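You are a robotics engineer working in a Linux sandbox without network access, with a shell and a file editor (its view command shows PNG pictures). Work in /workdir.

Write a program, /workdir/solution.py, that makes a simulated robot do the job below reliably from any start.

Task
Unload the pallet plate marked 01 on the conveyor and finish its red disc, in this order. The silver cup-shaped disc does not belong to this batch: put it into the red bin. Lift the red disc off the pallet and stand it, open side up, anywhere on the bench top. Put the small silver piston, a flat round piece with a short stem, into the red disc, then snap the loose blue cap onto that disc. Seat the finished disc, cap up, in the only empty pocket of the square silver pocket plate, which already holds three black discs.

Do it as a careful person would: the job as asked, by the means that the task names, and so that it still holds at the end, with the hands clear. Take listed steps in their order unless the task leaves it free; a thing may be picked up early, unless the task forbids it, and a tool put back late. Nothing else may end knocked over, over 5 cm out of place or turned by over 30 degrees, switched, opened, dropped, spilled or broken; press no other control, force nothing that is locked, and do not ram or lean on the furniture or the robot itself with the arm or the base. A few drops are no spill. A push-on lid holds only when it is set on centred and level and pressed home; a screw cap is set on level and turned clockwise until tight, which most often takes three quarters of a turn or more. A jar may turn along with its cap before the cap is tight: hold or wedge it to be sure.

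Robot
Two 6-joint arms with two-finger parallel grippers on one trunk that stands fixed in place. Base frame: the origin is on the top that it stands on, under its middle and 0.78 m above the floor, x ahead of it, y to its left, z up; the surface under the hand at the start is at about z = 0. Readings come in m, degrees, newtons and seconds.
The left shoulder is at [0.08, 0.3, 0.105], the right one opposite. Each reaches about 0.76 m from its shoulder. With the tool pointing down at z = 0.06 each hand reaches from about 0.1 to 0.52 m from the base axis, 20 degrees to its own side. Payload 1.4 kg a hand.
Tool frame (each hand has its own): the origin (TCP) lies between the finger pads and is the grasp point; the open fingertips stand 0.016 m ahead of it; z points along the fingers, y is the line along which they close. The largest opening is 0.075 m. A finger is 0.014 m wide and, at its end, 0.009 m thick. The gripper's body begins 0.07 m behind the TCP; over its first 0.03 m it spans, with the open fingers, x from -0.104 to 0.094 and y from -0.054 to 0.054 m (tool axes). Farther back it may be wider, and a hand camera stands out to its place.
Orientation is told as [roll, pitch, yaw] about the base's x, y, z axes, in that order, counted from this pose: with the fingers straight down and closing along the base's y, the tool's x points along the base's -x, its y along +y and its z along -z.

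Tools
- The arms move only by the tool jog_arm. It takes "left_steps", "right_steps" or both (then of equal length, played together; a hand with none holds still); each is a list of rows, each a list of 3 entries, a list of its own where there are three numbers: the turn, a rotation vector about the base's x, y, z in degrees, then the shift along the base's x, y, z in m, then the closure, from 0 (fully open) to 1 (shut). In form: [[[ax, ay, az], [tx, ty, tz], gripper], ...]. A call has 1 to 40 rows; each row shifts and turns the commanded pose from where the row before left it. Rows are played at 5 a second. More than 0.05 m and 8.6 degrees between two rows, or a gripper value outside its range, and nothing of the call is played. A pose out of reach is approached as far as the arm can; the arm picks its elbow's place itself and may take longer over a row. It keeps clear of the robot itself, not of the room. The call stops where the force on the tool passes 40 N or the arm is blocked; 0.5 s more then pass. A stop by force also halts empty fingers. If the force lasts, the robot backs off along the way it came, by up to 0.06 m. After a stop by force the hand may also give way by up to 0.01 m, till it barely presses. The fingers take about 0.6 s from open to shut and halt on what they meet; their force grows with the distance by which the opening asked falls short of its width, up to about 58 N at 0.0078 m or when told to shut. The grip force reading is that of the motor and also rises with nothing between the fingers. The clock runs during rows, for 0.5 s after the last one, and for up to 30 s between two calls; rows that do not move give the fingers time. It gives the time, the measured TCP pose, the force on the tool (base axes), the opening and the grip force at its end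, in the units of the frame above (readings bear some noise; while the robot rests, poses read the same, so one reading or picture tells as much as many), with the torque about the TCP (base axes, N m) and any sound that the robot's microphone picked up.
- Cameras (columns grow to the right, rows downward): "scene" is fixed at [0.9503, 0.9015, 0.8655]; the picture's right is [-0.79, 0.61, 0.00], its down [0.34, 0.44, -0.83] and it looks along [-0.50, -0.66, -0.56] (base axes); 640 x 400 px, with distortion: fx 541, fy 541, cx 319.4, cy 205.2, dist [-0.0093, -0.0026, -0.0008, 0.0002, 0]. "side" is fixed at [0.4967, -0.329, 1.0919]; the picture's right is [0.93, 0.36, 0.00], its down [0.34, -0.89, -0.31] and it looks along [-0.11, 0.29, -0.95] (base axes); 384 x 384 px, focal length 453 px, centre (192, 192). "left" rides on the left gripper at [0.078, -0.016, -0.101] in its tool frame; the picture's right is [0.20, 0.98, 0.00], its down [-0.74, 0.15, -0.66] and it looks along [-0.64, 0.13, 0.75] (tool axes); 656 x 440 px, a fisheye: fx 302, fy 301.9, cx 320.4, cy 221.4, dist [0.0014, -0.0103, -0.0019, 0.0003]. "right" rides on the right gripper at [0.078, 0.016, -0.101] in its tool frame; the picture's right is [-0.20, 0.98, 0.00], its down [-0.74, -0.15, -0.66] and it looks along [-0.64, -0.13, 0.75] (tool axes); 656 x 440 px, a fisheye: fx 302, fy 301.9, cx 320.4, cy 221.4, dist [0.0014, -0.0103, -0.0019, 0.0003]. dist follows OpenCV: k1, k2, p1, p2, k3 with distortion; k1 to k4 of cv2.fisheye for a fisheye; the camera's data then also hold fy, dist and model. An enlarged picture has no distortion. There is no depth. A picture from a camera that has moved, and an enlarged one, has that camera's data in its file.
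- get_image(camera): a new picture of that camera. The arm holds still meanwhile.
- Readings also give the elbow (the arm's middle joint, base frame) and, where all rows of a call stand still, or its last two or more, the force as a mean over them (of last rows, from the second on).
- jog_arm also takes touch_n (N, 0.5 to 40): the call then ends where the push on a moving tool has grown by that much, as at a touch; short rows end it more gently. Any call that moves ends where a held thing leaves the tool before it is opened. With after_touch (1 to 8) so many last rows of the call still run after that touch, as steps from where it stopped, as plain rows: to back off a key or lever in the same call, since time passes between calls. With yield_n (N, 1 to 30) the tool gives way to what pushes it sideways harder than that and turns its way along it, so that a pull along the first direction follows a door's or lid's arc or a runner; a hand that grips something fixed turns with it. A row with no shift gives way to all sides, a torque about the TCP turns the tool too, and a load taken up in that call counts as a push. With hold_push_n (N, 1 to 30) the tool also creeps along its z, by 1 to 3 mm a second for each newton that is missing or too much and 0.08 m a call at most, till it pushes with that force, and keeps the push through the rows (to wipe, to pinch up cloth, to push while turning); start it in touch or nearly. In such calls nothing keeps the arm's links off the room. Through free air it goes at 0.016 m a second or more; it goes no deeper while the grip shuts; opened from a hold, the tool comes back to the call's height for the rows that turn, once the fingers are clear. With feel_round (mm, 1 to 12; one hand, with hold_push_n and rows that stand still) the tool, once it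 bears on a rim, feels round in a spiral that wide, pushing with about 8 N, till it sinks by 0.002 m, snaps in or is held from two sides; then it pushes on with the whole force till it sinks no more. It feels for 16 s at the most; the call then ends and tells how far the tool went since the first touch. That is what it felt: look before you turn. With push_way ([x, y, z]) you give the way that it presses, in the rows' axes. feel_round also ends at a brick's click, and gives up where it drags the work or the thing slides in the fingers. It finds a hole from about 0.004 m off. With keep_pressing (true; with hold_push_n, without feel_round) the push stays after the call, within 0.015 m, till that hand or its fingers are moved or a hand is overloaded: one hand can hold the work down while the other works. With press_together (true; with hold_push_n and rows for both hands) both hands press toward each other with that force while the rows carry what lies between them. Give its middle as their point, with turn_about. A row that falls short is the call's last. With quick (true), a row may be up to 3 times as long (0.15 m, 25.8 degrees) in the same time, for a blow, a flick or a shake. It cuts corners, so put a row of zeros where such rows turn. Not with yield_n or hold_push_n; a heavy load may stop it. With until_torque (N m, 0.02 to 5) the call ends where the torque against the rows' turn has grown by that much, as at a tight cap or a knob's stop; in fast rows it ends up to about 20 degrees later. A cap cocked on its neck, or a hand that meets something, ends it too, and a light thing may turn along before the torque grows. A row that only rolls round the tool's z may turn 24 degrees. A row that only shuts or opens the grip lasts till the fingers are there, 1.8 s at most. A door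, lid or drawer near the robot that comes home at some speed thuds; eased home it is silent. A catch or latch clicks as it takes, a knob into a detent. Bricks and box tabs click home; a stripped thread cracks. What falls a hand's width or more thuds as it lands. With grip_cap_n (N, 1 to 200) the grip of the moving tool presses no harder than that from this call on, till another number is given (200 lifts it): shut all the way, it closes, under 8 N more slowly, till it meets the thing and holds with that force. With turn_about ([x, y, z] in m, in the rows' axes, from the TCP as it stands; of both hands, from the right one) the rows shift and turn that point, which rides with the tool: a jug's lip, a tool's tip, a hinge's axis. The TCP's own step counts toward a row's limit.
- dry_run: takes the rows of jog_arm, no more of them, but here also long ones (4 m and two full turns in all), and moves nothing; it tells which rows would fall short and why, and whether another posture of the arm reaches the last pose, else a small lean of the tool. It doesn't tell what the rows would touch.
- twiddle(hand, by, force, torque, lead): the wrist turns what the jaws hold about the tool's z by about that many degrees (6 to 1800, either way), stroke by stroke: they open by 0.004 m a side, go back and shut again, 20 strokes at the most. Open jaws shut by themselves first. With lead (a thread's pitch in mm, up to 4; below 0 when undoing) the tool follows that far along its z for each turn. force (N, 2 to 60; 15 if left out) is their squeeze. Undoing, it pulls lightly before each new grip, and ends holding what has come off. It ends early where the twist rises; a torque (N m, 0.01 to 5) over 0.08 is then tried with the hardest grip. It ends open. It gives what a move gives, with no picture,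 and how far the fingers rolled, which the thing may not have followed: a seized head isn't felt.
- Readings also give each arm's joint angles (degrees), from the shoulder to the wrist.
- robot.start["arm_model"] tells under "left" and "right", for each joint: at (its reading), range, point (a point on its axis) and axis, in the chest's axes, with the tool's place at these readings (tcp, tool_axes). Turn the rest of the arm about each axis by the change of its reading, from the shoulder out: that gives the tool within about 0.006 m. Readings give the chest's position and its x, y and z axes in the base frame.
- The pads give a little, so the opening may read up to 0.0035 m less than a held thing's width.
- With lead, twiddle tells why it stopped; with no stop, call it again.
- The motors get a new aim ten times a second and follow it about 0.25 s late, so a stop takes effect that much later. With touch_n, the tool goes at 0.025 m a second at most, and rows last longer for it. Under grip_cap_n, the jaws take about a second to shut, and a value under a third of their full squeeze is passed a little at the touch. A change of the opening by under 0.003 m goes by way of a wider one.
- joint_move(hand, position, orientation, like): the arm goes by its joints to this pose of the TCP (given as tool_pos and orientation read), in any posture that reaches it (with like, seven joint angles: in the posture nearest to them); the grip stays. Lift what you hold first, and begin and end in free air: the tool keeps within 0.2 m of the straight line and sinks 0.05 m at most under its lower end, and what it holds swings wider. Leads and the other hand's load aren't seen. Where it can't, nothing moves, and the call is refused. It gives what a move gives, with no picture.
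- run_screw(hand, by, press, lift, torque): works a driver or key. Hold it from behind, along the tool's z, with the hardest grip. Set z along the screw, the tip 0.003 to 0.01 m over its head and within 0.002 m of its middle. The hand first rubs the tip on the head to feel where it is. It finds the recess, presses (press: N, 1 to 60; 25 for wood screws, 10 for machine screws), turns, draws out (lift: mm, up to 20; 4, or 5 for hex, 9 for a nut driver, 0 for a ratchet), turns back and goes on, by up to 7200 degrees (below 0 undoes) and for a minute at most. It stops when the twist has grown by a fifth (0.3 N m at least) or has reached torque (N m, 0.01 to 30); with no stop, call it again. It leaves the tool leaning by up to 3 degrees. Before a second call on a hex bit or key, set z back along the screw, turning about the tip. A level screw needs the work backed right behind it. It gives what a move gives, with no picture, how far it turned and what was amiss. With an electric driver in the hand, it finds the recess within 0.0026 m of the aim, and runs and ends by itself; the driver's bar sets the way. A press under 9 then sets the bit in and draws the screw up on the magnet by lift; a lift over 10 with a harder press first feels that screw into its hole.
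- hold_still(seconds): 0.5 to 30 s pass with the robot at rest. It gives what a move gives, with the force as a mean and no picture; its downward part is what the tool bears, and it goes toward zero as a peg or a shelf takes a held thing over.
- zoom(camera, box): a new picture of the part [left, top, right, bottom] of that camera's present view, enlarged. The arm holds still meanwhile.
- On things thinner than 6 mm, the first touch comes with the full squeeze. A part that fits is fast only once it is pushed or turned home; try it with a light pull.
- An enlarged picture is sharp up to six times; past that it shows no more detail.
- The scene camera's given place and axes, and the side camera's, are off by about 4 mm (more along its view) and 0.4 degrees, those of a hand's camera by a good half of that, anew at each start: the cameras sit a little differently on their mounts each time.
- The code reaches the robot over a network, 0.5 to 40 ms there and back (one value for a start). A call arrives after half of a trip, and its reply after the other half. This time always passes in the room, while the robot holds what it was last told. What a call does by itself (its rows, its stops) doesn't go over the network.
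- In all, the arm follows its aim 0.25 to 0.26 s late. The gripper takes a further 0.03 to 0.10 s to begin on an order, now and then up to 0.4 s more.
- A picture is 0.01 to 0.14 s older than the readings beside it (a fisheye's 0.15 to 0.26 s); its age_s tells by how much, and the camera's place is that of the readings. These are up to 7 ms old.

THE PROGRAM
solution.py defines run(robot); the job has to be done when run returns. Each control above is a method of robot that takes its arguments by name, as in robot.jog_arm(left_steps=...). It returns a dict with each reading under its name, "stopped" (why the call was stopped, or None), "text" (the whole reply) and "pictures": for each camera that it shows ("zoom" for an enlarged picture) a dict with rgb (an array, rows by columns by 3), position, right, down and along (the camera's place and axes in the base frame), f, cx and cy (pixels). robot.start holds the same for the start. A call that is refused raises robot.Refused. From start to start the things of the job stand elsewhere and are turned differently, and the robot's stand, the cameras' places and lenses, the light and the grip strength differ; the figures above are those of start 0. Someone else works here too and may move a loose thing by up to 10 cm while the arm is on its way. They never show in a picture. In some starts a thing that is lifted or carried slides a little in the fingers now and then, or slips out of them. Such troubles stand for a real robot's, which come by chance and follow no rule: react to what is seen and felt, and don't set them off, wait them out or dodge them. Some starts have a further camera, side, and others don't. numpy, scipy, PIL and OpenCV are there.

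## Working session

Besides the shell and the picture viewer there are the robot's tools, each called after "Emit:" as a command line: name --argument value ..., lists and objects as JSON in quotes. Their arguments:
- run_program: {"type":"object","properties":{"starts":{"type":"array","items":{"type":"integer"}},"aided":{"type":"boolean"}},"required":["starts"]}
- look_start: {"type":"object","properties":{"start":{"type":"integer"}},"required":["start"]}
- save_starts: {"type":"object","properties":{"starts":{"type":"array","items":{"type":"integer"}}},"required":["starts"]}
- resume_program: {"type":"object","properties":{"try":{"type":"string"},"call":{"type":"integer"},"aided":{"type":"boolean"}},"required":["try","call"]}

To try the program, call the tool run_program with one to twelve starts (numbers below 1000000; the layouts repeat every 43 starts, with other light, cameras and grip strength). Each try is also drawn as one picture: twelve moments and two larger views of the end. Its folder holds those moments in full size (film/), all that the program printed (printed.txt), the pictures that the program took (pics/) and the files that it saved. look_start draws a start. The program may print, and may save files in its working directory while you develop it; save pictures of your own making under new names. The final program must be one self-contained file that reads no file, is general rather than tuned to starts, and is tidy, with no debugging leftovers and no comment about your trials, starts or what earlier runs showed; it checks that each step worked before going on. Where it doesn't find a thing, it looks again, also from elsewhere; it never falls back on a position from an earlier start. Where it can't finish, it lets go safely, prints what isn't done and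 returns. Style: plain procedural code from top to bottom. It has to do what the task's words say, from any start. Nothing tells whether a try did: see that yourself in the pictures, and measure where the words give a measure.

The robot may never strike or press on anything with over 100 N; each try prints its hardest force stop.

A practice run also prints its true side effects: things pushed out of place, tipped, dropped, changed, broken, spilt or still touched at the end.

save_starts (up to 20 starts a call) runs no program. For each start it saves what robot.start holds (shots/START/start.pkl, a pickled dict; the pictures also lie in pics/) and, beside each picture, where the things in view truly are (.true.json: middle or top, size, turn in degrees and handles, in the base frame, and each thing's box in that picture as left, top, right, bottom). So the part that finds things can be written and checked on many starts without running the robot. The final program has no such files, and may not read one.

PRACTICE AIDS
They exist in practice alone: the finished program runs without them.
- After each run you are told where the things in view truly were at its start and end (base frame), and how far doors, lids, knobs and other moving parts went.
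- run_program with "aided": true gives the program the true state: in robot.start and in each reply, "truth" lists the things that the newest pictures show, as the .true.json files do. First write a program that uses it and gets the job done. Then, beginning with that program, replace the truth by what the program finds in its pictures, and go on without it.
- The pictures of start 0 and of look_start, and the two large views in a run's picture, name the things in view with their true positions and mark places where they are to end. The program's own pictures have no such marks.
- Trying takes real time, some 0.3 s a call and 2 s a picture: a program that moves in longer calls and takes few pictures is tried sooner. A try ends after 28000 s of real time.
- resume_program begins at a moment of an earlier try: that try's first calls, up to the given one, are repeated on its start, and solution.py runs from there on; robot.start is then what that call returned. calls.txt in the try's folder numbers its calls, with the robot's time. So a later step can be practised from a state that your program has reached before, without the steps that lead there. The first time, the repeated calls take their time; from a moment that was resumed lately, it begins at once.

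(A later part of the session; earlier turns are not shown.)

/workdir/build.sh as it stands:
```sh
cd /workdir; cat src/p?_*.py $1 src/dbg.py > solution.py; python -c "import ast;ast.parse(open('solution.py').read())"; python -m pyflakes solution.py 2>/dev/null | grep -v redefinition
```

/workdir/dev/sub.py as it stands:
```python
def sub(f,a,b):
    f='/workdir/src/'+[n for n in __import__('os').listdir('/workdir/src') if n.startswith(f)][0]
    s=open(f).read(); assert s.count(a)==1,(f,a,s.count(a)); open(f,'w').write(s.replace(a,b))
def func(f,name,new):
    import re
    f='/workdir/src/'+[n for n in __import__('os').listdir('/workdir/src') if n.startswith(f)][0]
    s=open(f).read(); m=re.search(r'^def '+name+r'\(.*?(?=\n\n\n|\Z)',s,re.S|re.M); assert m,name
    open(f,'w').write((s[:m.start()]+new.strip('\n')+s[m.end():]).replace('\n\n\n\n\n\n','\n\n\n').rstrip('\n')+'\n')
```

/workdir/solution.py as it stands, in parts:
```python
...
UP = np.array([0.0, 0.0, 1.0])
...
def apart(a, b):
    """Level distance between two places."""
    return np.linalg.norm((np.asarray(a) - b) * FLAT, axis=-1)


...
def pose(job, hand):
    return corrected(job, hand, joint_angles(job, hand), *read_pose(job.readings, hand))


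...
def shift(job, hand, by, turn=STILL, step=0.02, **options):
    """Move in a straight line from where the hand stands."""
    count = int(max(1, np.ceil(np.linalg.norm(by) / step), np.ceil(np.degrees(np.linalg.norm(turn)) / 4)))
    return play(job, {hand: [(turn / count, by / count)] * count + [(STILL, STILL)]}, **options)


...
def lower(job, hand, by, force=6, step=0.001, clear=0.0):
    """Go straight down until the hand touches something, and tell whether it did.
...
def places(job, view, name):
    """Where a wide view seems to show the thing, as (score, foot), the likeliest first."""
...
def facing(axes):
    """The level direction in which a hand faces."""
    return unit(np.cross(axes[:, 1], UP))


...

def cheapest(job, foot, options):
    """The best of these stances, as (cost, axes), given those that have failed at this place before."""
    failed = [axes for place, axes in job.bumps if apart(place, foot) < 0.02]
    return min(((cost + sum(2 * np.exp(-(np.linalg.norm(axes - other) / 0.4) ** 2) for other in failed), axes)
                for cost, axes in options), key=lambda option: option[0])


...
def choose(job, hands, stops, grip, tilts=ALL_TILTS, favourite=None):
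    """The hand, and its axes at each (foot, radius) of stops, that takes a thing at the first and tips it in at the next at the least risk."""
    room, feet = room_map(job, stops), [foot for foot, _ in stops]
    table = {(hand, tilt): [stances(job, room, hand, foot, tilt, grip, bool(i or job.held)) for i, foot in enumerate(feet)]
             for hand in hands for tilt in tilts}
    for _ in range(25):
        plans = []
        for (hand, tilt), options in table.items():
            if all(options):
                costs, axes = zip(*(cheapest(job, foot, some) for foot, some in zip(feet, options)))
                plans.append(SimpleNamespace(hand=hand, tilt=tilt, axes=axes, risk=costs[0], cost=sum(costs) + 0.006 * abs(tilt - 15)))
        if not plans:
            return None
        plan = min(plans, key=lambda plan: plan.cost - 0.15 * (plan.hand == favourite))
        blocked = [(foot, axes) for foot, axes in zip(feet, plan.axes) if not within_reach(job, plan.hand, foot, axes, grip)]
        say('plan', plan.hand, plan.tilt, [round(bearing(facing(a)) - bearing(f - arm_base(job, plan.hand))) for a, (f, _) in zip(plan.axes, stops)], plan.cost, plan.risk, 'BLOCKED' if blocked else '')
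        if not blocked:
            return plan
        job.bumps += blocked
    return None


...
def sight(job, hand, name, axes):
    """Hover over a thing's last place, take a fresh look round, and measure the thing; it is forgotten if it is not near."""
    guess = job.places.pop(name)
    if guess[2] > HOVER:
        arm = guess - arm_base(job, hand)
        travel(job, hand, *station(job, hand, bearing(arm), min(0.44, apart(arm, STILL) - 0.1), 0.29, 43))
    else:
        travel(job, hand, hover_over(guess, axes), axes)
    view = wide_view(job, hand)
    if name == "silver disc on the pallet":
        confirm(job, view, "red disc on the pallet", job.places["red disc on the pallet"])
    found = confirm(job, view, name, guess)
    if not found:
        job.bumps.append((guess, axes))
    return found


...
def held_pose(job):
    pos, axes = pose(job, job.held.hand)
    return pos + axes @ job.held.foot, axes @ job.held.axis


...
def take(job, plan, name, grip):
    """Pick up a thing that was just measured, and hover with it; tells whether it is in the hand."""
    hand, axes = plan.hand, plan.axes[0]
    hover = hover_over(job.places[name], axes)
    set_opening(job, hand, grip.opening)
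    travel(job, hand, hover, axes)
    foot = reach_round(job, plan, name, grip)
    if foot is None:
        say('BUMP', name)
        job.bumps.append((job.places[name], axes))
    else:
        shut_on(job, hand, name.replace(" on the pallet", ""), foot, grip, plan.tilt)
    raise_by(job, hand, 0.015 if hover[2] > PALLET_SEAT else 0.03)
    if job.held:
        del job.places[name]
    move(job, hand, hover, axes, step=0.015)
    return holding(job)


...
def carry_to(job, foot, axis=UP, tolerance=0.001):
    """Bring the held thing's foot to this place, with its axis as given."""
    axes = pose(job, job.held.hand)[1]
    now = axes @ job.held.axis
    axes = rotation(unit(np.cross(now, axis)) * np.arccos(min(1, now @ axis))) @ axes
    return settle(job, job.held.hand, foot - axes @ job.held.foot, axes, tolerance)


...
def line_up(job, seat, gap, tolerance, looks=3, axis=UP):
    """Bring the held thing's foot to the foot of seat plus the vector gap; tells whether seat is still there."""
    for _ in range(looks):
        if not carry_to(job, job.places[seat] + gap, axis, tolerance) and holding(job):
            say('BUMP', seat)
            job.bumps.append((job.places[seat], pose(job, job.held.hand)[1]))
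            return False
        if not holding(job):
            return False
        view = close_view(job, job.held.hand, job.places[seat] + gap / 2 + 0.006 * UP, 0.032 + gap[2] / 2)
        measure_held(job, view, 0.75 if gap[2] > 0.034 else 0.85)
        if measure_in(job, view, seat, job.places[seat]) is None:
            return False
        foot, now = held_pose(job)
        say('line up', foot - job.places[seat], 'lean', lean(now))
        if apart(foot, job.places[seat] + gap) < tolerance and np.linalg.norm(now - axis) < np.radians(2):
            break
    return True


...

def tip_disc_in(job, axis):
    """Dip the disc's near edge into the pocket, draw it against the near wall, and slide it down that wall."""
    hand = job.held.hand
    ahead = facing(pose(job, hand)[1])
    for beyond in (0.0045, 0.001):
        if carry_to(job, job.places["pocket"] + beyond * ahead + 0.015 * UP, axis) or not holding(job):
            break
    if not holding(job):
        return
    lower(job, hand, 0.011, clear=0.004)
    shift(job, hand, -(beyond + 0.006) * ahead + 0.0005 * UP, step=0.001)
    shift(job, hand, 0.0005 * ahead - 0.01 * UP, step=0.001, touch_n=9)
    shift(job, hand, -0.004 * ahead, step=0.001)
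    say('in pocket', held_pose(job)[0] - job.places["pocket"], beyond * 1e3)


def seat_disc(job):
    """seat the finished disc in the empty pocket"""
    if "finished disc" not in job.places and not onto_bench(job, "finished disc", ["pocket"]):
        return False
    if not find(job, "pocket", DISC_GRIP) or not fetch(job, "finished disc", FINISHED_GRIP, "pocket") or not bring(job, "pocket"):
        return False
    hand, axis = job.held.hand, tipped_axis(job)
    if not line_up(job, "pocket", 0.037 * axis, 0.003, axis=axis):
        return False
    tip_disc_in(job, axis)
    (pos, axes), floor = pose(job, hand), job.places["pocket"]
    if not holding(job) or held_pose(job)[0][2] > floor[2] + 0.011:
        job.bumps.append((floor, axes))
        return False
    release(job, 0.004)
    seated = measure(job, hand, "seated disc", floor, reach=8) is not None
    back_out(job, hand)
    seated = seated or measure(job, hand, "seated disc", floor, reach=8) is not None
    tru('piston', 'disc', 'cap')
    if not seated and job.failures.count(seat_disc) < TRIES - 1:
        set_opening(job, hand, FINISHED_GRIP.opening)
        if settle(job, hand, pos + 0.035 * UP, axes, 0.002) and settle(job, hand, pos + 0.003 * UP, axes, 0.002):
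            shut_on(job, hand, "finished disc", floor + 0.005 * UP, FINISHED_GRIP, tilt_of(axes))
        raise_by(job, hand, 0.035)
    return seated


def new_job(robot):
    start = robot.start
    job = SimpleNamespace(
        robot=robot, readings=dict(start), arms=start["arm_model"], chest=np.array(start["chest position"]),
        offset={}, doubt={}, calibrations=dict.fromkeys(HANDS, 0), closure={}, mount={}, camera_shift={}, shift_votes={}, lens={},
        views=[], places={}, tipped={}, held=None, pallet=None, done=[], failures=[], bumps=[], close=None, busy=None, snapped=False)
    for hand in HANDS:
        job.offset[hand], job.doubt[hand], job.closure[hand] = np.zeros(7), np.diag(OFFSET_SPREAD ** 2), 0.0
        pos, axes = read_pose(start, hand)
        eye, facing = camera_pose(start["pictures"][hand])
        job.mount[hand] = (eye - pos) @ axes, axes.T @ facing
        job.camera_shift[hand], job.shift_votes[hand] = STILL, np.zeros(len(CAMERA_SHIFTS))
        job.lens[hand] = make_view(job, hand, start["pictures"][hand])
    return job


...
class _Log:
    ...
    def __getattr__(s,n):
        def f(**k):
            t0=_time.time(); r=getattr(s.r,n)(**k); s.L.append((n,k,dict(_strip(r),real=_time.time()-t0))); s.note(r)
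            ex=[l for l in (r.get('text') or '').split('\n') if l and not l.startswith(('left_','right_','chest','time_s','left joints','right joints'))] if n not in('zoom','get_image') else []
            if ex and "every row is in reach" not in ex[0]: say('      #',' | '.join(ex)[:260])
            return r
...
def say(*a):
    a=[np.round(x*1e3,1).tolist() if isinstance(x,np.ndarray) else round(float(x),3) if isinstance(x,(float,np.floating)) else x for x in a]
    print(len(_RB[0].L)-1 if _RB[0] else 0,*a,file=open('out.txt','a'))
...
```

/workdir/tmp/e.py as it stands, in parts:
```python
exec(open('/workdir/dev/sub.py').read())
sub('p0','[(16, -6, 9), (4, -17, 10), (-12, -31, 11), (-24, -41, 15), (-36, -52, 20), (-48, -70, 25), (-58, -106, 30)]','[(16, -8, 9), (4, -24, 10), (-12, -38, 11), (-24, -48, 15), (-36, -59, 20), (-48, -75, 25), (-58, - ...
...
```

View /workdir/tmp/a.png

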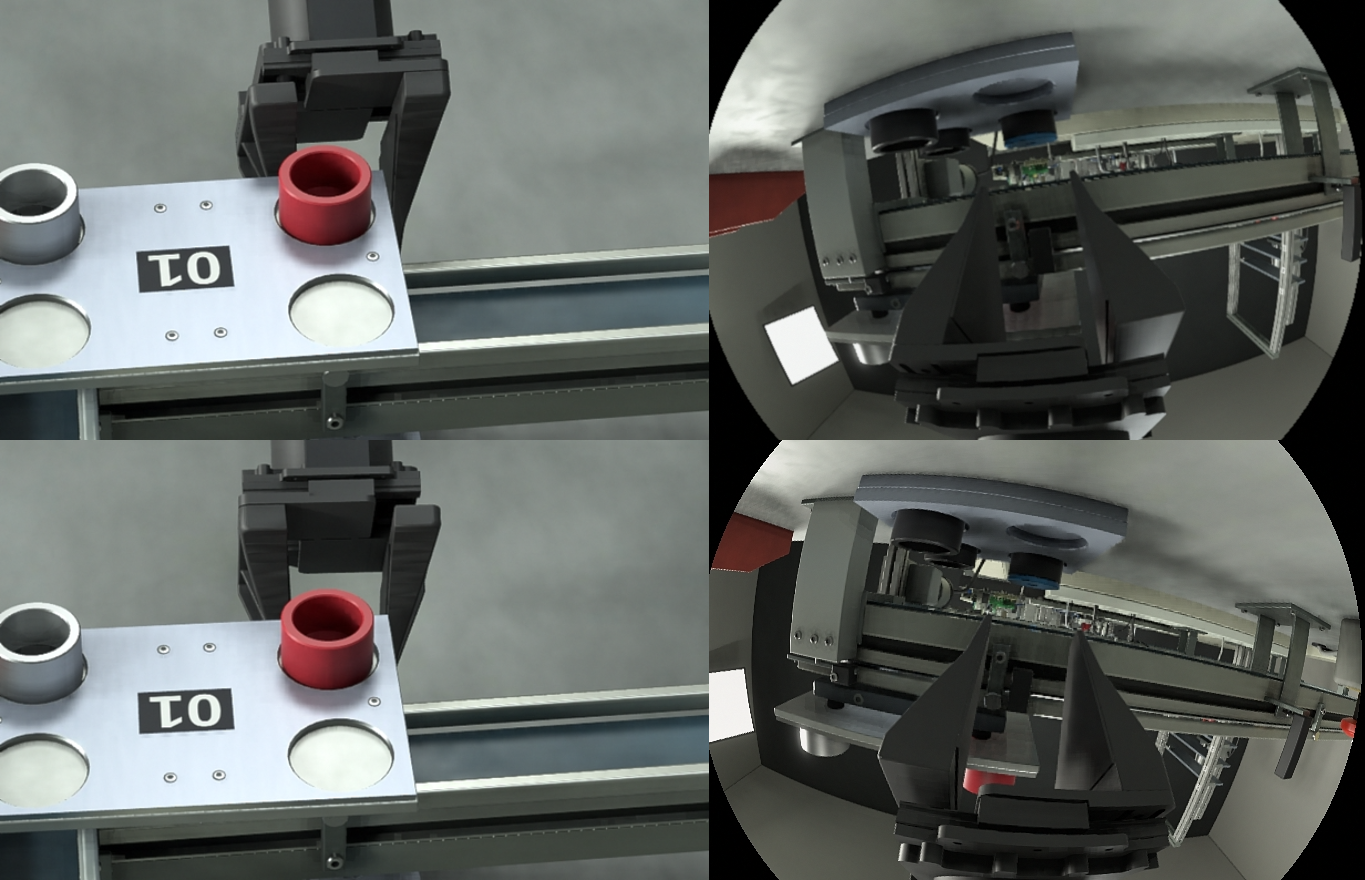

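```bash
cd /workdir && python - <<'E'
exec(open('/workdir/dev/sub.py').read())
func('p7','tip_disc_in','''
def tip_disc_in(job, axis):
    """Dip the disc's near edge into the pocket, draw it against the near wall, and slide it down that wall."""
    hand, floor = job.held.hand, job.places["pocket"]
    ahead = facing(pose(job, hand)[1])
    goal = floor + 0.0045 * ahead + 0.015 * UP
    if not carry_to(job, goal, axis):
        # The pallet overhangs the deepest pockets: go down short of it, then in as far as it lets the hand.
        say('BUMP overhang')
        shift(job, hand, -0.008 * ahead, step=0.002)
        carry_to(job, goal - 0.011 * ahead + 0.002 * UP, axis)
        if not carry_to(job, goal, axis):
            shift(job, hand, -0.002 * ahead, step=0.001)
    beyond = np.clip((held_pose(job)[0] - floor) @ ahead, 0, 0.0045)
    lower(job, hand, 0.011, clear=0.004)
    shift(job, hand, -(beyond + 0.006) * ahead + 0.0005 * UP, step=0.001)
    shift(job, hand, 0.0005 * ahead - 0.01 * UP, step=0.001, touch_n=9)
    shift(job, hand, -0.004 * ahead, step=0.001)
    say('in pocket', held_pose(job)[0] - floor, beyond * 1e3)
''')
func('p4','cheapest','''
def shun(job, hand, foot, axes, cost=1):
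    """Note a stance that has failed, so that it and those like it cost more from now on."""
    job.shunned.append((hand, foot, axes, cost))


def cheapest(job, hand, foot, options):
    """The best of these stances, as (cost, axes), given those that have failed at this place before."""
    failed = [(axes, more) for who, place, axes, more in job.shunned if who == hand and apart(place, foot) < 0.02]
    return min(((cost + sum(more * np.exp(-(np.linalg.norm(axes - other) / 0.4) ** 2) for other, more in failed), axes)
                for cost, axes in options), key=lambda option: option[0])
''')
sub('p4','cheapest(job, foot, some)','cheapest(job, hand, foot, some)')
sub('p4','''        job.bumps += blocked
''','''        for foot, axes in blocked:
            shun(job, plan.hand, foot, axes, 3)
''')
sub('p5','job.bumps.append((guess, axes))','shun(job, hand, guess, axes)')
sub('p6','job.bumps.append((job.places[name], axes))','shun(job, hand, job.places[name], axes)')
sub('p6','job.bumps.append((job.places[seat], pose(job, job.held.hand)[1]))','shun(job, job.held.hand, job.places[seat], pose(job, job.held.hand)[1])')
sub('p7','job.bumps.append((floor, axes))','shun(job, hand, floor, axes)')
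sub('p9','bumps=[]','shunned=[]')
sub('dbg','''            if ex and''','''            ex=[l for l in ex if not l.startswith('stops so far')]
            if ex and''')
E
sh build.sh; grep -n "bumps" solution.py; true
```

```text
(no output)
```

Emit:
run_program --starts '[132,175,218,54,55,56,57,58]' --aided true

```text
start 132: the program ran to its end; ended at 670 s after 446 calls; force stops 0; side effects: none; picture: runs/043_start132/film.png
truly, at the start (base frame, m): disc middle [0.564, -0.165, 0.161], turned 0.0 degrees; rejects bin middle [0.567, -0.34, 0.025], turned 0.0 degrees; disc middle [0.564, -0.039, 0.161], turned 0.0 degrees; work bench top [0.225, 0.25, 0.0], turned 0.0 degrees; piston middle [0.414, 0.201, 0.008], turned 81.0 degrees; silver plate second pocket top [0.544, -0.027, 0.008], turned 0.0 degrees; conveyor start button middle [0.432, 0.288, 0.06], slid to -0.0 (shut 0.0, open 0.004); belt speed dial middle [0.441, 0.335, 0.064], turned to 0.0 degrees (shut -45.0, open 45.0); conveyor stop button middle [0.432, 0.249, 0.06], slid to -0.0 (shut 0.0, open 0.004); emergency stop middle [0.49, 0.249, 0.081], slid to 0.0 (shut 0.0, open 0.008); destination switch middle [0.443, 0.403, 0.064], turned to -45.0 degrees (shut -45.0, open 45.0); cap middle [0.447, -0.22, 0.004], turned 0.0 degrees; main switch middle [0.496, 0.403, 0.064], turned to 90.0 degrees (shut 0.0, open 90.0); disc tray middle [0.265, 0.4, 0.008], turned 0.0 degrees; pallet gate middle [0.471, 0.5, 0.135], slid to 0.0 (shut 0.0, open 0.024); disc middle [0.544, -0.093, 0.019], turned 0.0 degrees
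truly, at the end (base frame, m): disc middle [0.562, -0.339, 0.016], turned -68.0 degrees; rejects bin middle [0.567, -0.34, 0.025], turned 0.0 degrees; disc middle [0.545, -0.026, 0.021], turned -31.0 degrees; work bench top [0.225, 0.25, 0.0], turned 0.0 degrees; piston middle [0.546, -0.026, 0.021], turned -2.0 degrees; silver plate second pocket top [0.544, -0.027, 0.008], turned 0.0 degrees; disc tray middle [0.265, 0.4, 0.008], turned 0.0 degrees; destination switch middle [0.443, 0.403, 0.064], turned to -45.0 degrees (shut -45.0, open 45.0); pallet gate middle [0.471, 0.5, 0.135], slid to 0.0 (shut 0.0, open 0.024); measure button middle [0.336, 0.61, 0.027], slid to -0.0 (shut 0.0, open 0.004); main switch middle [0.496, 0.403, 0.064], turned to 90.0 degrees (shut 0.0, open 90.0); conveyor stop button middle [0.432, 0.249, 0.06], slid to -0.0 (shut 0.0, open 0.004); emergency stop middle [0.49, 0.249, 0.081], slid to 0.0 (shut 0.0, open 0.008); press lever middle [0.435, 0.755, 0.32], turned to -0.0 degrees (shut 0.0, open 90.0); press ram middle [0.4, 0.8, 0.195], slid to 0.0 (shut 0.0, open 0.066); parts scale middle [0.588, -0.5, 0.009], turned 0.0 degrees
truly, parts that move: conveyor start button slides from 0 (shut) to 4 (open) mm: -0 at the start, -0 to -0 on the way, -0 at the end; belt speed dial turns from -45 (shut) to 45 (open) degrees: 0 at the start, 0 to 0 on the way, 0 at the end; conveyor stop button slides from 0 (shut) to 4 (open) mm: -0 at the start, -0 to -0 on the way, -0 at the end; emergency stop slides from 0 (shut) to 8 (open) mm: 0 at the start, 0 to 0 on the way, 0 at the end; destination switch turns from -45 (shut) to 45 (open) degrees: -45 at the start, -45 to -45 on the way, -45 at the end; main switch turns from 0 (shut) to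 90 (open) degrees: 90 at the start, 90 to 90 on the way, 90 at the end; pallet gate slides from 0 (shut) to 24 (open) mm: 0 at the start, 0 to 0 on the way, 0 at the end; measure button slides from 0 (shut) to 4 (open) mm: -0 at the start, -0 to -0 on the way, -0 at the end

start 175: the program ran to its end; ended at 391 s after 277 calls; force stops 0; side effects: none; picture: runs/043_start175/film.png
truly, at the start (base frame, m): disc middle [0.564, -0.165, 0.161], turned 0.0 degrees; rejects bin middle [0.567, -0.34, 0.025], turned 0.0 degrees; disc middle [0.564, -0.039, 0.161], turned 0.0 degrees; work bench top [0.225, 0.25, 0.0], turned 0.0 degrees; piston middle [0.414, 0.201, 0.008], turned 81.0 degrees; silver plate second pocket top [0.544, -0.027, 0.008], turned 0.0 degrees; conveyor start button middle [0.432, 0.288, 0.06], slid to -0.0 (shut 0.0, open 0.004); belt speed dial middle [0.441, 0.335, 0.064], turned to 0.0 degrees (shut -45.0, open 45.0); conveyor stop button middle [0.432, 0.249, 0.06], slid to -0.0 (shut 0.0, open 0.004); emergency stop middle [0.49, 0.249, 0.081], slid to 0.0 (shut 0.0, open 0.008); destination switch middle [0.443, 0.403, 0.064], turned to -45.0 degrees (shut -45.0, open 45.0); cap middle [0.447, -0.22, 0.004], turned 0.0 degrees; main switch middle [0.496, 0.403, 0.064], turned to 90.0 degrees (shut 0.0, open 90.0); disc tray middle [0.265, 0.4, 0.008], turned 0.0 degrees; pallet gate middle [0.471, 0.5, 0.135], slid to 0.0 (shut 0.0, open 0.024); disc middle [0.544, -0.093, 0.019], turned 0.0 degrees
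truly, at the end (base frame, m): disc middle [0.57, -0.339, 0.016], turned -3.0 degrees; rejects bin middle [0.567, -0.34, 0.025], turned 0.0 degrees; disc middle [0.542, -0.027, 0.021], turned -29.0 degrees; work bench top [0.225, 0.25, 0.0], turned 0.0 degrees; piston middle [0.541, -0.027, 0.021], turned 1.0 degrees; silver plate second pocket top [0.543, -0.027, 0.008], turned 0.0 degrees; disc tray middle [0.265, 0.4, 0.008], turned 0.0 degrees; destination switch middle [0.443, 0.403, 0.064], turned to -45.0 degrees (shut -45.0, open 45.0); pallet gate middle [0.471, 0.5, 0.135], slid to 0.0 (shut 0.0, open 0.024); measure button middle [0.336, 0.61, 0.027], slid to -0.0 (shut 0.0, open 0.004); belt speed dial middle [0.441, 0.335, 0.064], turned to 0.0 degrees (shut -45.0, open 45.0); conveyor start button middle [0.432, 0.288, 0.06], slid to -0.0 (shut 0.0, open 0.004); main switch middle [0.496, 0.403, 0.064], turned to 90.0 degrees (shut 0.0, open 90.0); conveyor stop button middle [0.432, 0.249, 0.06], slid to -0.0 (shut 0.0, open 0.004); emergency stop middle [0.49, 0.249, 0.081], slid to 0.0 (shut 0.0, open 0.008); press lever middle [0.435, 0.755, 0.32], turned to -0.0 degrees (shut 0.0, open 90.0)
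truly, parts that move: conveyor start button slides from 0 (shut) to 4 (open) mm: -0 at the start, -0 to -0 on the way, -0 at the end; belt speed dial turns from -45 (shut) to 45 (open) degrees: 0 at the start, 0 to 0 on the way, 0 at the end; conveyor stop button slides from 0 (shut) to 4 (open) mm: -0 at the start, -0 to -0 on the way, -0 at the end; emergency stop slides from 0 (shut) to 8 (open) mm: 0 at the start, 0 to 0 on the way, 0 at the end; destination switch turns from -45 (shut) to 45 (open) degrees: -45 at the start, -45 to -45 on the way, -45 at the end; main switch turns from 0 (shut) to 90 (open) degrees: 90 at the start, 90 to 90 on the way, 90 at the end; pallet gate slides from 0 (shut) to 24 (open) mm: 0 at the start, 0 to 0 on the way, 0 at the end; measure button slides from 0 (shut) to 4 (open) mm: -0 at the start, -0 to -0 on the way, -0 at the end

start 218: the program ran to its end; ended at 392 s after 266 calls; force stops 0; side effects: none; picture: runs/043_start218/film.png
truly, at the start (base frame, m): disc middle [0.564, -0.165, 0.161], turned 0.0 degrees; rejects bin middle [0.567, -0.34, 0.025], turned 0.0 degrees; disc middle [0.564, -0.039, 0.161], turned 0.0 degrees; work bench top [0.225, 0.25, 0.0], turned 0.0 degrees; piston middle [0.414, 0.201, 0.008], turned 81.0 degrees; silver plate second pocket top [0.544, -0.027, 0.008], turned 0.0 degrees; conveyor start button middle [0.432, 0.288, 0.06], slid to -0.0 (shut 0.0, open 0.004); belt speed dial middle [0.441, 0.335, 0.064], turned to 0.0 degrees (shut -45.0, open 45.0); conveyor stop button middle [0.432, 0.249, 0.06], slid to -0.0 (shut 0.0, open 0.004); emergency stop middle [0.49, 0.249, 0.081], slid to 0.0 (shut 0.0, open 0.008); destination switch middle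 [0.443, 0.403, 0.064], turned to -45.0 degrees (shut -45.0, open 45.0); cap middle [0.447, -0.22, 0.004], turned 0.0 degrees; main switch middle [0.496, 0.403, 0.064], turned to 90.0 degrees (shut 0.0, open 90.0); disc tray middle [0.265, 0.4, 0.008], turned 0.0 degrees; pallet gate middle [0.471, 0.5, 0.135], slid to 0.0 (shut 0.0, open 0.024); disc middle [0.544, -0.093, 0.019], turned 0.0 degrees
truly, at the end (base frame, m): disc middle [0.563, -0.332, 0.016], turned -51.0 degrees; rejects bin middle [0.567, -0.34, 0.025], turned 0.0 degrees; disc middle [0.541, -0.026, 0.021], turned 75.0 degrees; work bench top [0.225, 0.25, 0.0], turned 0.0 degrees; piston middle [0.541, -0.025, 0.021], turned 120.0 degrees; silver plate second pocket top [0.542, -0.026, 0.008], turned 0.0 degrees; disc tray middle [0.265, 0.4, 0.008], turned 0.0 degrees; destination switch middle [0.443, 0.403, 0.064], turned to -45.0 degrees (shut -45.0, open 45.0); pallet gate middle [0.471, 0.5, 0.135], slid to 0.0 (shut 0.0, open 0.024); measure button middle [0.336, 0.61, 0.027], slid to -0.0 (shut 0.0, open 0.004); belt speed dial middle [0.441, 0.335, 0.064], turned to 0.0 degrees (shut -45.0, open 45.0); conveyor start button middle [0.432, 0.288, 0.06], slid to -0.0 (shut 0.0, open 0.004); main switch middle [0.496, 0.403, 0.064], turned to 90.0 degrees (shut 0.0, open 90.0); conveyor stop button middle [0.432, 0.249, 0.06], slid to -0.0 (shut 0.0, open 0.004); emergency stop middle [0.49, 0.249, 0.081], slid to 0.0 (shut 0.0, open 0.008); parts scale middle [0.588, -0.5, 0.009], turned 0.0 degrees
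truly, parts that move: conveyor start button slides from 0 (shut) to 4 (open) mm: -0 at the start, -0 to -0 on the way, -0 at the end; belt speed dial turns from -45 (shut) to 45 (open) degrees: 0 at the start, 0 to 0 on the way, 0 at the end; conveyor stop button slides from 0 (shut) to 4 (open) mm: -0 at the start, -0 to -0 on the way, -0 at the end; emergency stop slides from 0 (shut) to 8 (open) mm: 0 at the start, 0 to 0 on the way, 0 at the end; destination switch turns from -45 (shut) to 45 (open) degrees: -45 at the start, -45 to -45 on the way, -45 at the end; main switch turns from 0 (shut) to 90 (open) degrees: 90 at the start, 90 to 90 on the way, 90 at the end; pallet gate slides from 0 (shut) to 24 (open) mm: 0 at the start, 0 to 0 on the way, 0 at the end; measure button slides from 0 (shut) to 4 (open) mm: -0 at the start, -0 to -0 on the way, -0 at the end

start 54: the program ran to its end; ended at 320 s after 235 calls; force stops 0; side effects: none; picture: runs/043_start54/film.png
truly, at the start (base frame, m): disc middle [0.564, -0.115, 0.161], turned 0.0 degrees; rejects bin middle [0.424, -0.369, 0.025], turned -91.0 degrees; disc middle [0.564, 0.011, 0.161], turned 0.0 degrees; work bench top [0.225, 0.3, 0.0], turned 0.0 degrees; piston middle [0.331, 0.123, 0.008], turned 127.0 degrees; silver plate second pocket top [0.402, 0.023, 0.008], turned 0.0 degrees; conveyor stop button middle [0.432, 0.299, 0.06], slid to -0.0 (shut 0.0, open 0.004); conveyor start button middle [0.432, 0.338, 0.06], slid to -0.0 (shut 0.0, open 0.004); emergency stop middle [0.49, 0.299, 0.081], slid to 0.0 (shut 0.0, open 0.008); belt speed dial middle [0.441, 0.385, 0.064], turned to 0.0 degrees (shut -45.0, open 45.0); destination switch middle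 [0.443, 0.453, 0.064], turned to -45.0 degrees (shut -45.0, open 45.0); main switch middle [0.496, 0.453, 0.064], turned to 90.0 degrees (shut 0.0, open 90.0); cap middle [0.305, -0.17, 0.004], turned 0.0 degrees; disc tray middle [0.265, 0.45, 0.008], turned 0.0 degrees; pallet gate middle [0.471, 0.55, 0.135], slid to 0.0 (shut 0.0, open 0.024); parts scale middle [0.588, -0.45, 0.009], turned 0.0 degrees
truly, at the end (base frame, m): disc middle [0.419, -0.366, 0.016], turned -13.0 degrees; rejects bin middle [0.424, -0.369, 0.025], turned -91.0 degrees; disc middle [0.401, 0.021, 0.021], turned 10.0 degrees; work bench top [0.225, 0.3, 0.0], turned 0.0 degrees; piston middle [0.401, 0.021, 0.021], turned 96.0 degrees; silver plate second pocket top [0.402, 0.022, 0.008], turned 0.0 degrees; disc tray middle [0.265, 0.45, 0.008], turned 0.0 degrees; destination switch middle [0.443, 0.453, 0.064], turned to -45.0 degrees (shut -45.0, open 45.0); belt speed dial middle [0.441, 0.385, 0.064], turned to 0.0 degrees (shut -45.0, open 45.0); pallet gate middle [0.471, 0.55, 0.135], slid to 0.0 (shut 0.0, open 0.024); conveyor start button middle [0.432, 0.338, 0.06], slid to -0.0 (shut 0.0, open 0.004); measure button middle [0.336, 0.66, 0.027], slid to -0.0 (shut 0.0, open 0.004); conveyor stop button middle [0.432, 0.299, 0.06], slid to -0.0 (shut 0.0, open 0.004); main switch middle [0.496, 0.453, 0.064], turned to 90.0 degrees (shut 0.0, open 90.0); emergency stop middle [0.49, 0.299, 0.081], slid to 0.0 (shut 0.0, open 0.008); parts scale middle [0.588, -0.45, 0.009], turned 0.0 degrees
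truly, parts that move: conveyor stop button slides from 0 (shut) to 4 (open) mm: -0 at the start, -0 to -0 on the way, -0 at the end; conveyor start button slides from 0 (shut) to 4 (open) mm: -0 at the start, -0 to -0 on the way, -0 at the end; emergency stop slides from 0 (shut) to 8 (open) mm: 0 at the start, 0 to 0 on the way, 0 at the end; belt speed dial turns from -45 (shut) to 45 (open) degrees: 0 at the start, 0 to 0 on the way, 0 at the end; destination switch turns from -45 (shut) to 45 (open) degrees: -45 at the start, -45 to -45 on the way, -45 at the end; main switch turns from 0 (shut) to 90 (open) degrees: 90 at the start, 90 to 90 on the way, 90 at the end; pallet gate slides from 0 (shut) to 24 (open) mm: 0 at the start, 0 to 0 on the way, 0 at the end; measure button slides from 0 (shut) to 4 (open) mm: -0 at the start, -0 to -0 on the way, -0 at the end

start 55: the program ran to its end; ended at 252 s after 194 calls; force stops 0; side effects: none; picture: runs/043_start55/film.png
truly, at the start (base frame, m): disc middle [0.514, -0.215, 0.161], turned 0.0 degrees; rejects bin middle [0.401, -0.179, 0.025], turned -56.0 degrees; disc middle [0.514, -0.089, 0.161], turned 0.0 degrees; work bench top [0.175, 0.2, 0.0], turned 0.0 degrees; piston middle [0.185, 0.092, 0.008], turned 66.0 degrees; silver plate second pocket top [0.297, 0.096, 0.008], turned 0.0 degrees; belt speed dial middle [0.391, 0.285, 0.064], turned to 0.0 degrees (shut -45.0, open 45.0); destination switch middle [0.393, 0.353, 0.064], turned to -45.0 degrees (shut -45.0, open 45.0); conveyor start button middle [0.382, 0.238, 0.06], slid to -0.0 (shut 0.0, open 0.004); main switch middle [0.446, 0.353, 0.064], turned to 90.0 degrees (shut 0.0, open 90.0); emergency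 stop middle [0.44, 0.199, 0.081], slid to 0.0 (shut 0.0, open 0.008); conveyor stop button middle [0.382, 0.199, 0.06], slid to -0.0 (shut 0.0, open 0.004); pallet gate middle [0.421, 0.45, 0.135], slid to 0.0 (shut 0.0, open 0.024); pallet plate middle [0.545, -0.152, 0.13], turned 0.0 degrees; cap middle [0.363, 0.096, 0.031], turned 0.0 degrees; disc tray middle [0.215, 0.35, 0.008], turned 0.0 degrees
truly, at the end (base frame, m): disc middle [0.402, -0.18, 0.016], turned -5.0 degrees; rejects bin middle [0.401, -0.179, 0.025], turned -56.0 degrees; disc middle [0.297, 0.095, 0.021], turned 37.0 degrees; work bench top [0.175, 0.2, 0.0], turned 0.0 degrees; piston middle [0.297, 0.095, 0.021], turned 51.0 degrees; silver plate second pocket top [0.297, 0.096, 0.008], turned 0.0 degrees; pallet gate middle [0.421, 0.45, 0.135], slid to 0.0 (shut 0.0, open 0.024); disc tray middle [0.215, 0.35, 0.008], turned 0.0 degrees; measure button middle [0.286, 0.56, 0.027], slid to -0.0 (shut 0.0, open 0.004); destination switch middle [0.393, 0.353, 0.064], turned to -45.0 degrees (shut -45.0, open 45.0); belt speed dial middle [0.391, 0.285, 0.064], turned to 0.0 degrees (shut -45.0, open 45.0); main switch middle [0.446, 0.353, 0.064], turned to 90.0 degrees (shut 0.0, open 90.0); conveyor start button middle [0.382, 0.238, 0.06], slid to -0.0 (shut 0.0, open 0.004); conveyor stop button middle [0.382, 0.199, 0.06], slid to -0.0 (shut 0.0, open 0.004); press lever middle [0.385, 0.705, 0.32], turned to -0.0 degrees (shut 0.0, open 90.0); press ram middle [0.35, 0.75, 0.195], slid to 0.0 (shut 0.0, open 0.066)
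truly, parts that move: belt speed dial turns from -45 (shut) to 45 (open) degrees: 0 at the start, 0 to 0 on the way, 0 at the end; destination switch turns from -45 (shut) to 45 (open) degrees: -45 at the start, -45 to -45 on the way, -45 at the end; conveyor start button slides from 0 (shut) to 4 (open) mm: -0 at the start, -0 to -0 on the way, -0 at the end; main switch turns from 0 (shut) to 90 (open) degrees: 90 at the start, 90 to 90 on the way, 90 at the end; emergency stop slides from 0 (shut) to 8 (open) mm: 0 at the start, 0 to 0 on the way, 0 at the end; conveyor stop button slides from 0 (shut) to 4 (open) mm: -0 at the start, -0 to -0 on the way, -0 at the end; pallet gate slides from 0 (shut) to 24 (open) mm: 0 at the start, 0 to 0 on the way, 0 at the end; measure button slides from 0 (shut) to 4 (open) mm: -0 at the start, -0 to -0 on the way, -0 at the end

start 56: the program ran to its end; ended at 290 s after 197 calls; force stops 0; side effects: none; picture: runs/043_start56/film.png
truly, at the start (base frame, m): disc middle [0.564, -0.065, 0.161], turned 0.0 degrees; rejects bin middle [0.509, -0.24, 0.025], turned 0.0 degrees; disc middle [0.564, 0.061, 0.161], turned 0.0 degrees; work bench top [0.225, 0.35, 0.0], turned 0.0 degrees; piston middle [0.302, 0.264, 0.008], turned -64.0 degrees; silver plate second pocket top [0.486, 0.073, 0.008], turned 0.0 degrees; conveyor stop button middle [0.432, 0.349, 0.06], slid to -0.0 (shut 0.0, open 0.004); emergency stop middle [0.49, 0.349, 0.081], slid to 0.0 (shut 0.0, open 0.008); conveyor start button middle [0.432, 0.388, 0.06], slid to -0.0 (shut 0.0, open 0.004); belt speed dial middle [0.441, 0.435, 0.064], turned to 0.0 degrees (shut -45.0, open 45.0); cap middle [0.389, -0.12, 0.004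], turned 0.0 degrees; destination switch middle [0.443, 0.503, 0.064], turned to -45.0 degrees (shut -45.0, open 45.0); main switch middle [0.496, 0.503, 0.064], turned to 90.0 degrees (shut 0.0, open 90.0); parts scale middle [0.588, -0.4, 0.009], turned 0.0 degrees; disc tray middle [0.265, 0.5, 0.008], turned 0.0 degrees; cap middle [0.552, 0.073, 0.031], turned 0.0 degrees
truly, at the end (base frame, m): disc middle [0.495, -0.237, 0.016], turned -45.0 degrees; rejects bin middle [0.509, -0.24, 0.025], turned 0.0 degrees; disc middle [0.486, 0.073, 0.021], turned 47.0 degrees; work bench top [0.225, 0.35, 0.0], turned 0.0 degrees; piston middle [0.486, 0.074, 0.021], turned -72.0 degrees; silver plate second pocket top [0.485, 0.073, 0.008], turned 0.0 degrees; disc tray middle [0.265, 0.5, 0.008], turned 0.0 degrees; conveyor stop button middle [0.432, 0.349, 0.06], slid to -0.0 (shut 0.0, open 0.004); pallet gate middle [0.471, 0.6, 0.135], slid to 0.0 (shut 0.0, open 0.024); emergency stop middle [0.49, 0.349, 0.081], slid to 0.0 (shut 0.0, open 0.008); parts scale middle [0.588, -0.4, 0.009], turned 0.0 degrees; parts scale tare button middle [0.64, -0.462, 0.019], slid to -0.0 (shut 0.0, open 0.002)
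truly, parts that move: conveyor stop button slides from 0 (shut) to 4 (open) mm: -0 at the start, -0 to -0 on the way, -0 at the end; emergency stop slides from 0 (shut) to 8 (open) mm: 0 at the start, 0 to 0 on the way, 0 at the end; conveyor start button slides from 0 (shut) to 4 (open) mm: -0 at the start, -0 to -0 on the way, -0 at the end; belt speed dial turns from -45 (shut) to 45 (open) degrees: 0 at the start, 0 to 0 on the way, 0 at the end; destination switch turns from -45 (shut) to 45 (open) degrees: -45 at the start, -45 to -45 on the way, -45 at the end; main switch turns from 0 (shut) to 90 (open) degrees: 90 at the start, 90 to 90 on the way, 90 at the end; pallet gate slides from 0 (shut) to 24 (open) mm: 0 at the start, 0 to 0 on the way, 0 at the end; measure button slides from 0 (shut) to 4 (open) mm: -0 at the start, -0 to -0 on the way, -0 at the end

start 57: the program ran to its end; ended at 384 s after 272 calls; force stops 2, the hardest at 49 N; side effects: none; picture: runs/043_start57/film.png
truly, at the start (base frame, m): disc middle [0.514, -0.015, 0.161], turned 0.0 degrees; rejects bin middle [0.26, -0.333, 0.025], turned -112.0 degrees; disc middle [0.514, 0.111, 0.161], turned 0.0 degrees; work bench top [0.175, 0.4, 0.0], turned 0.0 degrees; piston middle [0.213, 0.172, 0.008], turned -23.0 degrees; silver plate second pocket top [0.297, -0.009, 0.008], turned 0.0 degrees; emergency stop middle [0.44, 0.399, 0.081], slid to 0.0 (shut 0.0, open 0.008); conveyor stop button middle [0.382, 0.399, 0.06], slid to -0.0 (shut 0.0, open 0.004); conveyor start button middle [0.382, 0.438, 0.06], slid to -0.0 (shut 0.0, open 0.004); parts scale middle [0.538, -0.35, 0.009], turned 0.0 degrees; belt speed dial middle [0.391, 0.485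, 0.064], turned to 0.0 degrees (shut -45.0, open 45.0); parts scale tare button middle [0.59, -0.412, 0.019], slid to -0.0 (shut 0.0, open 0.002); disc middle [0.363, -0.075, 0.019], turned 0.0 degrees; cap middle [0.2, -0.202, 0.004], turned 0.0 degrees; destination switch middle [0.393, 0.553, 0.064], turned to -45.0 degrees (shut -45.0, open 45.0); main switch middle [0.446, 0.553, 0.064], turned to 90.0 degrees (shut 0.0, open 90.0)
truly, at the end (base frame, m): disc middle [0.253, -0.331, 0.016], turned -56.0 degrees; rejects bin middle [0.26, -0.333, 0.025], turned -112.0 degrees; disc middle [0.296, -0.008, 0.021], turned -24.0 degrees; work bench top [0.175, 0.4, 0.0], turned 0.0 degrees; piston middle [0.296, -0.007, 0.021], turned -24.0 degrees; silver plate second pocket top [0.297, -0.009, 0.008], turned 0.0 degrees; conveyor start button middle [0.382, 0.438, 0.06], slid to -0.0 (shut 0.0, open 0.004); conveyor stop button middle [0.382, 0.399, 0.06], slid to -0.0 (shut 0.0, open 0.004); belt speed dial middle [0.391, 0.485, 0.064], turned to 0.0 degrees (shut -45.0, open 45.0); disc tray middle [0.215, 0.55, 0.008], turned 0.0 degrees; destination switch middle [0.393, 0.553, 0.064], turned to -45.0 degrees (shut -45.0, open 45.0); emergency stop middle [0.44, 0.399, 0.081], slid to 0.0 (shut 0.0, open 0.008); main switch middle [0.446, 0.553, 0.064], turned to 90.0 degrees (shut 0.0, open 90.0); parts scale middle [0.538, -0.35, 0.009], turned 0.0 degrees; disc middle [0.297, -0.075, 0.019], turned 0.0 degrees; parts scale tare button middle [0.59, -0.412, 0.019], slid to -0.0 (shut 0.0, open 0.002)
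truly, parts that move: emergency stop slides from 0 (shut) to 8 (open) mm: 0 at the start, 0 to 0 on the way, 0 at the end; conveyor stop button slides from 0 (shut) to 4 (open) mm: -0 at the start, -0 to -0 on the way, -0 at the end; conveyor start button slides from 0 (shut) to 4 (open) mm: -0 at the start, -0 to -0 on the way, -0 at the end; belt speed dial turns from -45 (shut) to 45 (open) degrees: 0 at the start, 0 to 0 on the way, 0 at the end; parts scale tare button slides from 0 (shut) to 2 (open) mm: -0 at the start, -0 to -0 on the way, -0 at the end; destination switch turns from -45 (shut) to 45 (open) degrees: -45 at the start, -45 to -45 on the way, -45 at the end; main switch turns from 0 (shut) to 90 (open) degrees: 90 at the start, 90 to 90 on the way, 90 at the end; pallet gate slides from 0 (shut) to 24 (open) mm: 0 at the start, 0 to 0 on the way, 0 at the end

start 58: the program ran to its end; ended at 337 s after 243 calls; force stops 0; side effects: none; picture: runs/043_start58/film.png
truly, at the start (base frame, m): disc middle [0.564, -0.065, 0.161], turned 0.0 degrees; rejects bin middle [0.395, -0.278, 0.025], turned 65.0 degrees; disc middle [0.564, 0.061, 0.161], turned 0.0 degrees; work bench top [0.225, 0.35, 0.0], turned 0.0 degrees; piston middle [0.41, 0.185, 0.008], turned -68.0 degrees; silver plate second pocket top [0.41, 0.073, 0.008], turned 0.0 degrees; conveyor stop button middle [0.432, 0.349, 0.06], slid to -0.0 (shut 0.0, open 0.004); emergency stop middle [0.49, 0.349, 0.081], slid to 0.0 (shut 0.0, open 0.008); conveyor start button middle [0.432, 0.388, 0.06], slid to -0.0 (shut 0.0, open 0.004); belt speed dial middle [0.441, 0.435, 0.064], turned to 0.0 degrees (shut -45.0, open 45.0); destination switch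 middle [0.443, 0.503, 0.064], turned to -45.0 degrees (shut -45.0, open 45.0); cap middle [0.313, -0.12, 0.004], turned 0.0 degrees; main switch middle [0.496, 0.503, 0.064], turned to 90.0 degrees (shut 0.0, open 90.0); parts scale middle [0.588, -0.4, 0.009], turned 0.0 degrees; cap middle [0.476, 0.073, 0.031], turned 0.0 degrees; disc middle [0.476, 0.073, 0.019], turned 0.0 degrees
truly, at the end (base frame, m): disc middle [0.392, -0.272, 0.016], turned 2.0 degrees; rejects bin middle [0.395, -0.278, 0.025], turned 65.0 degrees; disc middle [0.41, 0.074, 0.021], turned 39.0 degrees; work bench top [0.225, 0.35, 0.0], turned 0.0 degrees; piston middle [0.41, 0.074, 0.021], turned -81.0 degrees; silver plate second pocket top [0.41, 0.073, 0.008], turned 0.0 degrees; disc tray middle [0.265, 0.5, 0.008], turned 0.0 degrees; belt speed dial middle [0.441, 0.435, 0.064], turned to 0.0 degrees (shut -45.0, open 45.0); conveyor start button middle [0.432, 0.388, 0.06], slid to -0.0 (shut 0.0, open 0.004); destination switch middle [0.443, 0.503, 0.064], turned to -45.0 degrees (shut -45.0, open 45.0); conveyor stop button middle [0.432, 0.349, 0.06], slid to -0.0 (shut 0.0, open 0.004); pallet gate middle [0.471, 0.6, 0.135], slid to 0.0 (shut 0.0, open 0.024); emergency stop middle [0.49, 0.349, 0.081], slid to 0.0 (shut 0.0, open 0.008); main switch middle [0.496, 0.503, 0.064], turned to 90.0 degrees (shut 0.0, open 90.0); measure button middle [0.336, 0.71, 0.027], slid to -0.0 (shut 0.0, open 0.004); parts scale middle [0.588, -0.4, 0.009], turned 0.0 degrees
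truly, parts that move: conveyor stop button slides from 0 (shut) to 4 (open) mm: -0 at the start, -0 to -0 on the way, -0 at the end; emergency stop slides from 0 (shut) to 8 (open) mm: 0 at the start, 0 to 0 on the way, 0 at the end; conveyor start button slides from 0 (shut) to 4 (open) mm: -0 at the start, -0 to -0 on the way, -0 at the end; belt speed dial turns from -45 (shut) to 45 (open) degrees: 0 at the start, 0 to 0 on the way, 0 at the end; destination switch turns from -45 (shut) to 45 (open) degrees: -45 at the start, -45 to -45 on the way, -45 at the end; main switch turns from 0 (shut) to 90 (open) degrees: 90 at the start, 90 to 90 on the way, 90 at the end; pallet gate slides from 0 (shut) to 24 (open) mm: 0 at the start, 0 to 0 on the way, 0 at the end; measure button slides from 0 (shut) to 4 (open) mm: -0 at the start, -0 to -0 on the way, -0 at the end
```

```bash
cd /workdir; python dev/sum.py 043; grep -B9 -A3 "passed its limit" runs/043_start57/out.txt | cut -c1-200
```

```text
043_start132 14:DISCARD 45:STAND down 70:INSERT 73:risk3.1 82:risk3.1 87:risk5.8 88:risk1.4 92:risk2.0 down tip9 166:SNAP cap4.0F centre pressT 224:SEAT 225:risk2.2 229:risk1.8 231:risk1.4 236:risk1.4 246:risk1.3 252:BUMP-overhang pk[-5.1,-1.3,11.1]4.5 down 283:SEAT 285:risk1.4 289:risk3.6 291:risk3.8 296:risk3.7 down 323:risk3.7 328:risk3.7 337:risk3.7 343:BUMP-overhang pk[-24.9,1.1,18.1]0.0 down 366:SEAT 368:risk4.1 372:risk2.7 374:risk2.4 379:risk2.4 down 409:risk2.4 414:risk2.4 423:risk2.3 429:BUMP-overhang pk[-3.3,-0.4,10.5]0.0 | 446 calls 874s
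043_start175 11:DISCARD 36:risk0.8 43:STAND down 69:INSERT 72:risk3.3 81:risk3.5 86:risk6.1 87:risk2.0 91:risk3.8 down tip8 178:SNAP cap6.7F pressT 231:SEAT 232:risk1.4 237:risk1.5 239:risk1.3 244:risk1.3 254:risk1.2 260:BUMP-overhang pk[-2.2,1.4,6.7]4.308 | 277 calls 536s
043_start218 15:DISCARD 43:reach 44:reach 52:reach 52:STAND down 77:INSERT 80:risk3.5 89:risk3.5 94:risk5.8 95:risk1.7 99:risk2.7 down tip7 175:SNAP cap7.2F pressT 223:SEAT 224:risk1.3 230:risk1.4 233:risk1.1 238:risk1.1 248:risk1.0 pk[-0.0,-3.0,3.0]4.5 | 266 calls 557s
043_start54 14:DISCARD 44:STAND down 71:INSERT down tip9 153:SNAP cap6.4F pressT 197:SEAT pk[-0.8,-0.3,3.8]4.498 | 235 calls 484s
043_start55 10:DISCARD 40:STAND down 63:INSERT tip8 118:SNAP cap6.4T 156:SEAT pk[-2.1,-2.3,6.4]4.049 | 194 calls 373s
043_start56 11:DISCARD 42:STAND down 67:INSERT tip8 116:SNAP cap2.7F pressT 160:SEAT pk[1.2,-0.8,3.5]4.233 | 197 calls 430s
043_start57 15:reach 19:DISCARD 51:STAND down 76:INSERT 86:BUMP-piston 88:INSERT tip7 154:SNAP cap4.5F centre pressT 219:SEAT 222:STOP(the force on the tool passed i) 223:STOP(the force on the tool passed i) pk[0.3,1.4,3.9]4.5 | 272 calls 537s
043_start58 15:DISCARD 46:STAND down 71:INSERT tip7 123:SNAP 146:LOST-cap 146:SNAP cap5.8F pressT 206:SEAT pk[2.8,-1.5,0.2]4.081 | 243 calls 498s
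212      -> [207.0, 31.2, -0.0] offset [0.0, 0.2, 0.0, 0.3, -3.2, 1.7, 0.1]
215       # heard: snap
215 pressed True
215    TRUE [('piston', [0.194, 0.037, 0.013], 0), ('cap', [0.193, 0.037, 0.025], 0), ('cap', [0.363, -0.009, 0.031], 0)]
218    fit r finished disc 0.976 [205.7, 32.1, -0.5] ax [0.4, 1.0] d [-1.3, 1.0, -0.5] err [13, -5, -1] 0
218      -> [207.3, 35.6, -0.0] offset [0.0, 0.2, 0.0, 0.2, -3.8, 1.7, 0.1]
218    TRUE [('disc', [0.253, -0.331, 0.016], 0), ('disc', [0.193, 0.037, 0.013], 0), ('piston', [0.194, 0.037, 0.013], 0), ('cap', [0.193, 0.037, 0.025], 0), ('cap', [0.363, -0.009, 0.031], 0)]
219 ===== seat_disc
221 plan left 25 [0] 0.207 0.147 
222       # stopped in row 15 (left hand): the force on the tool passed its limit at 46 N (the readings are from after the stop); the commanded pose is now the measured one
223       # the left forearm leant on something, up to 9 N | stopped in row 3 (left hand): the force on the tool passed its limit at 49 N (the readings are from after the stop); the commanded pose is 
224 confirm left pocket [347.0, 759.2, 12.6] []
225    fit l pocket 0.474 [358.0, 765.4, -0.8] ax [0.0, -5.5] d [11.0, 6.2, -13.4] err [61, 774, -9] None
227 confirm left pocket None [(0.51, [-11.0, -68.0, 8.0]), (0.51, [281.0, 13.0, 8.0])]
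```

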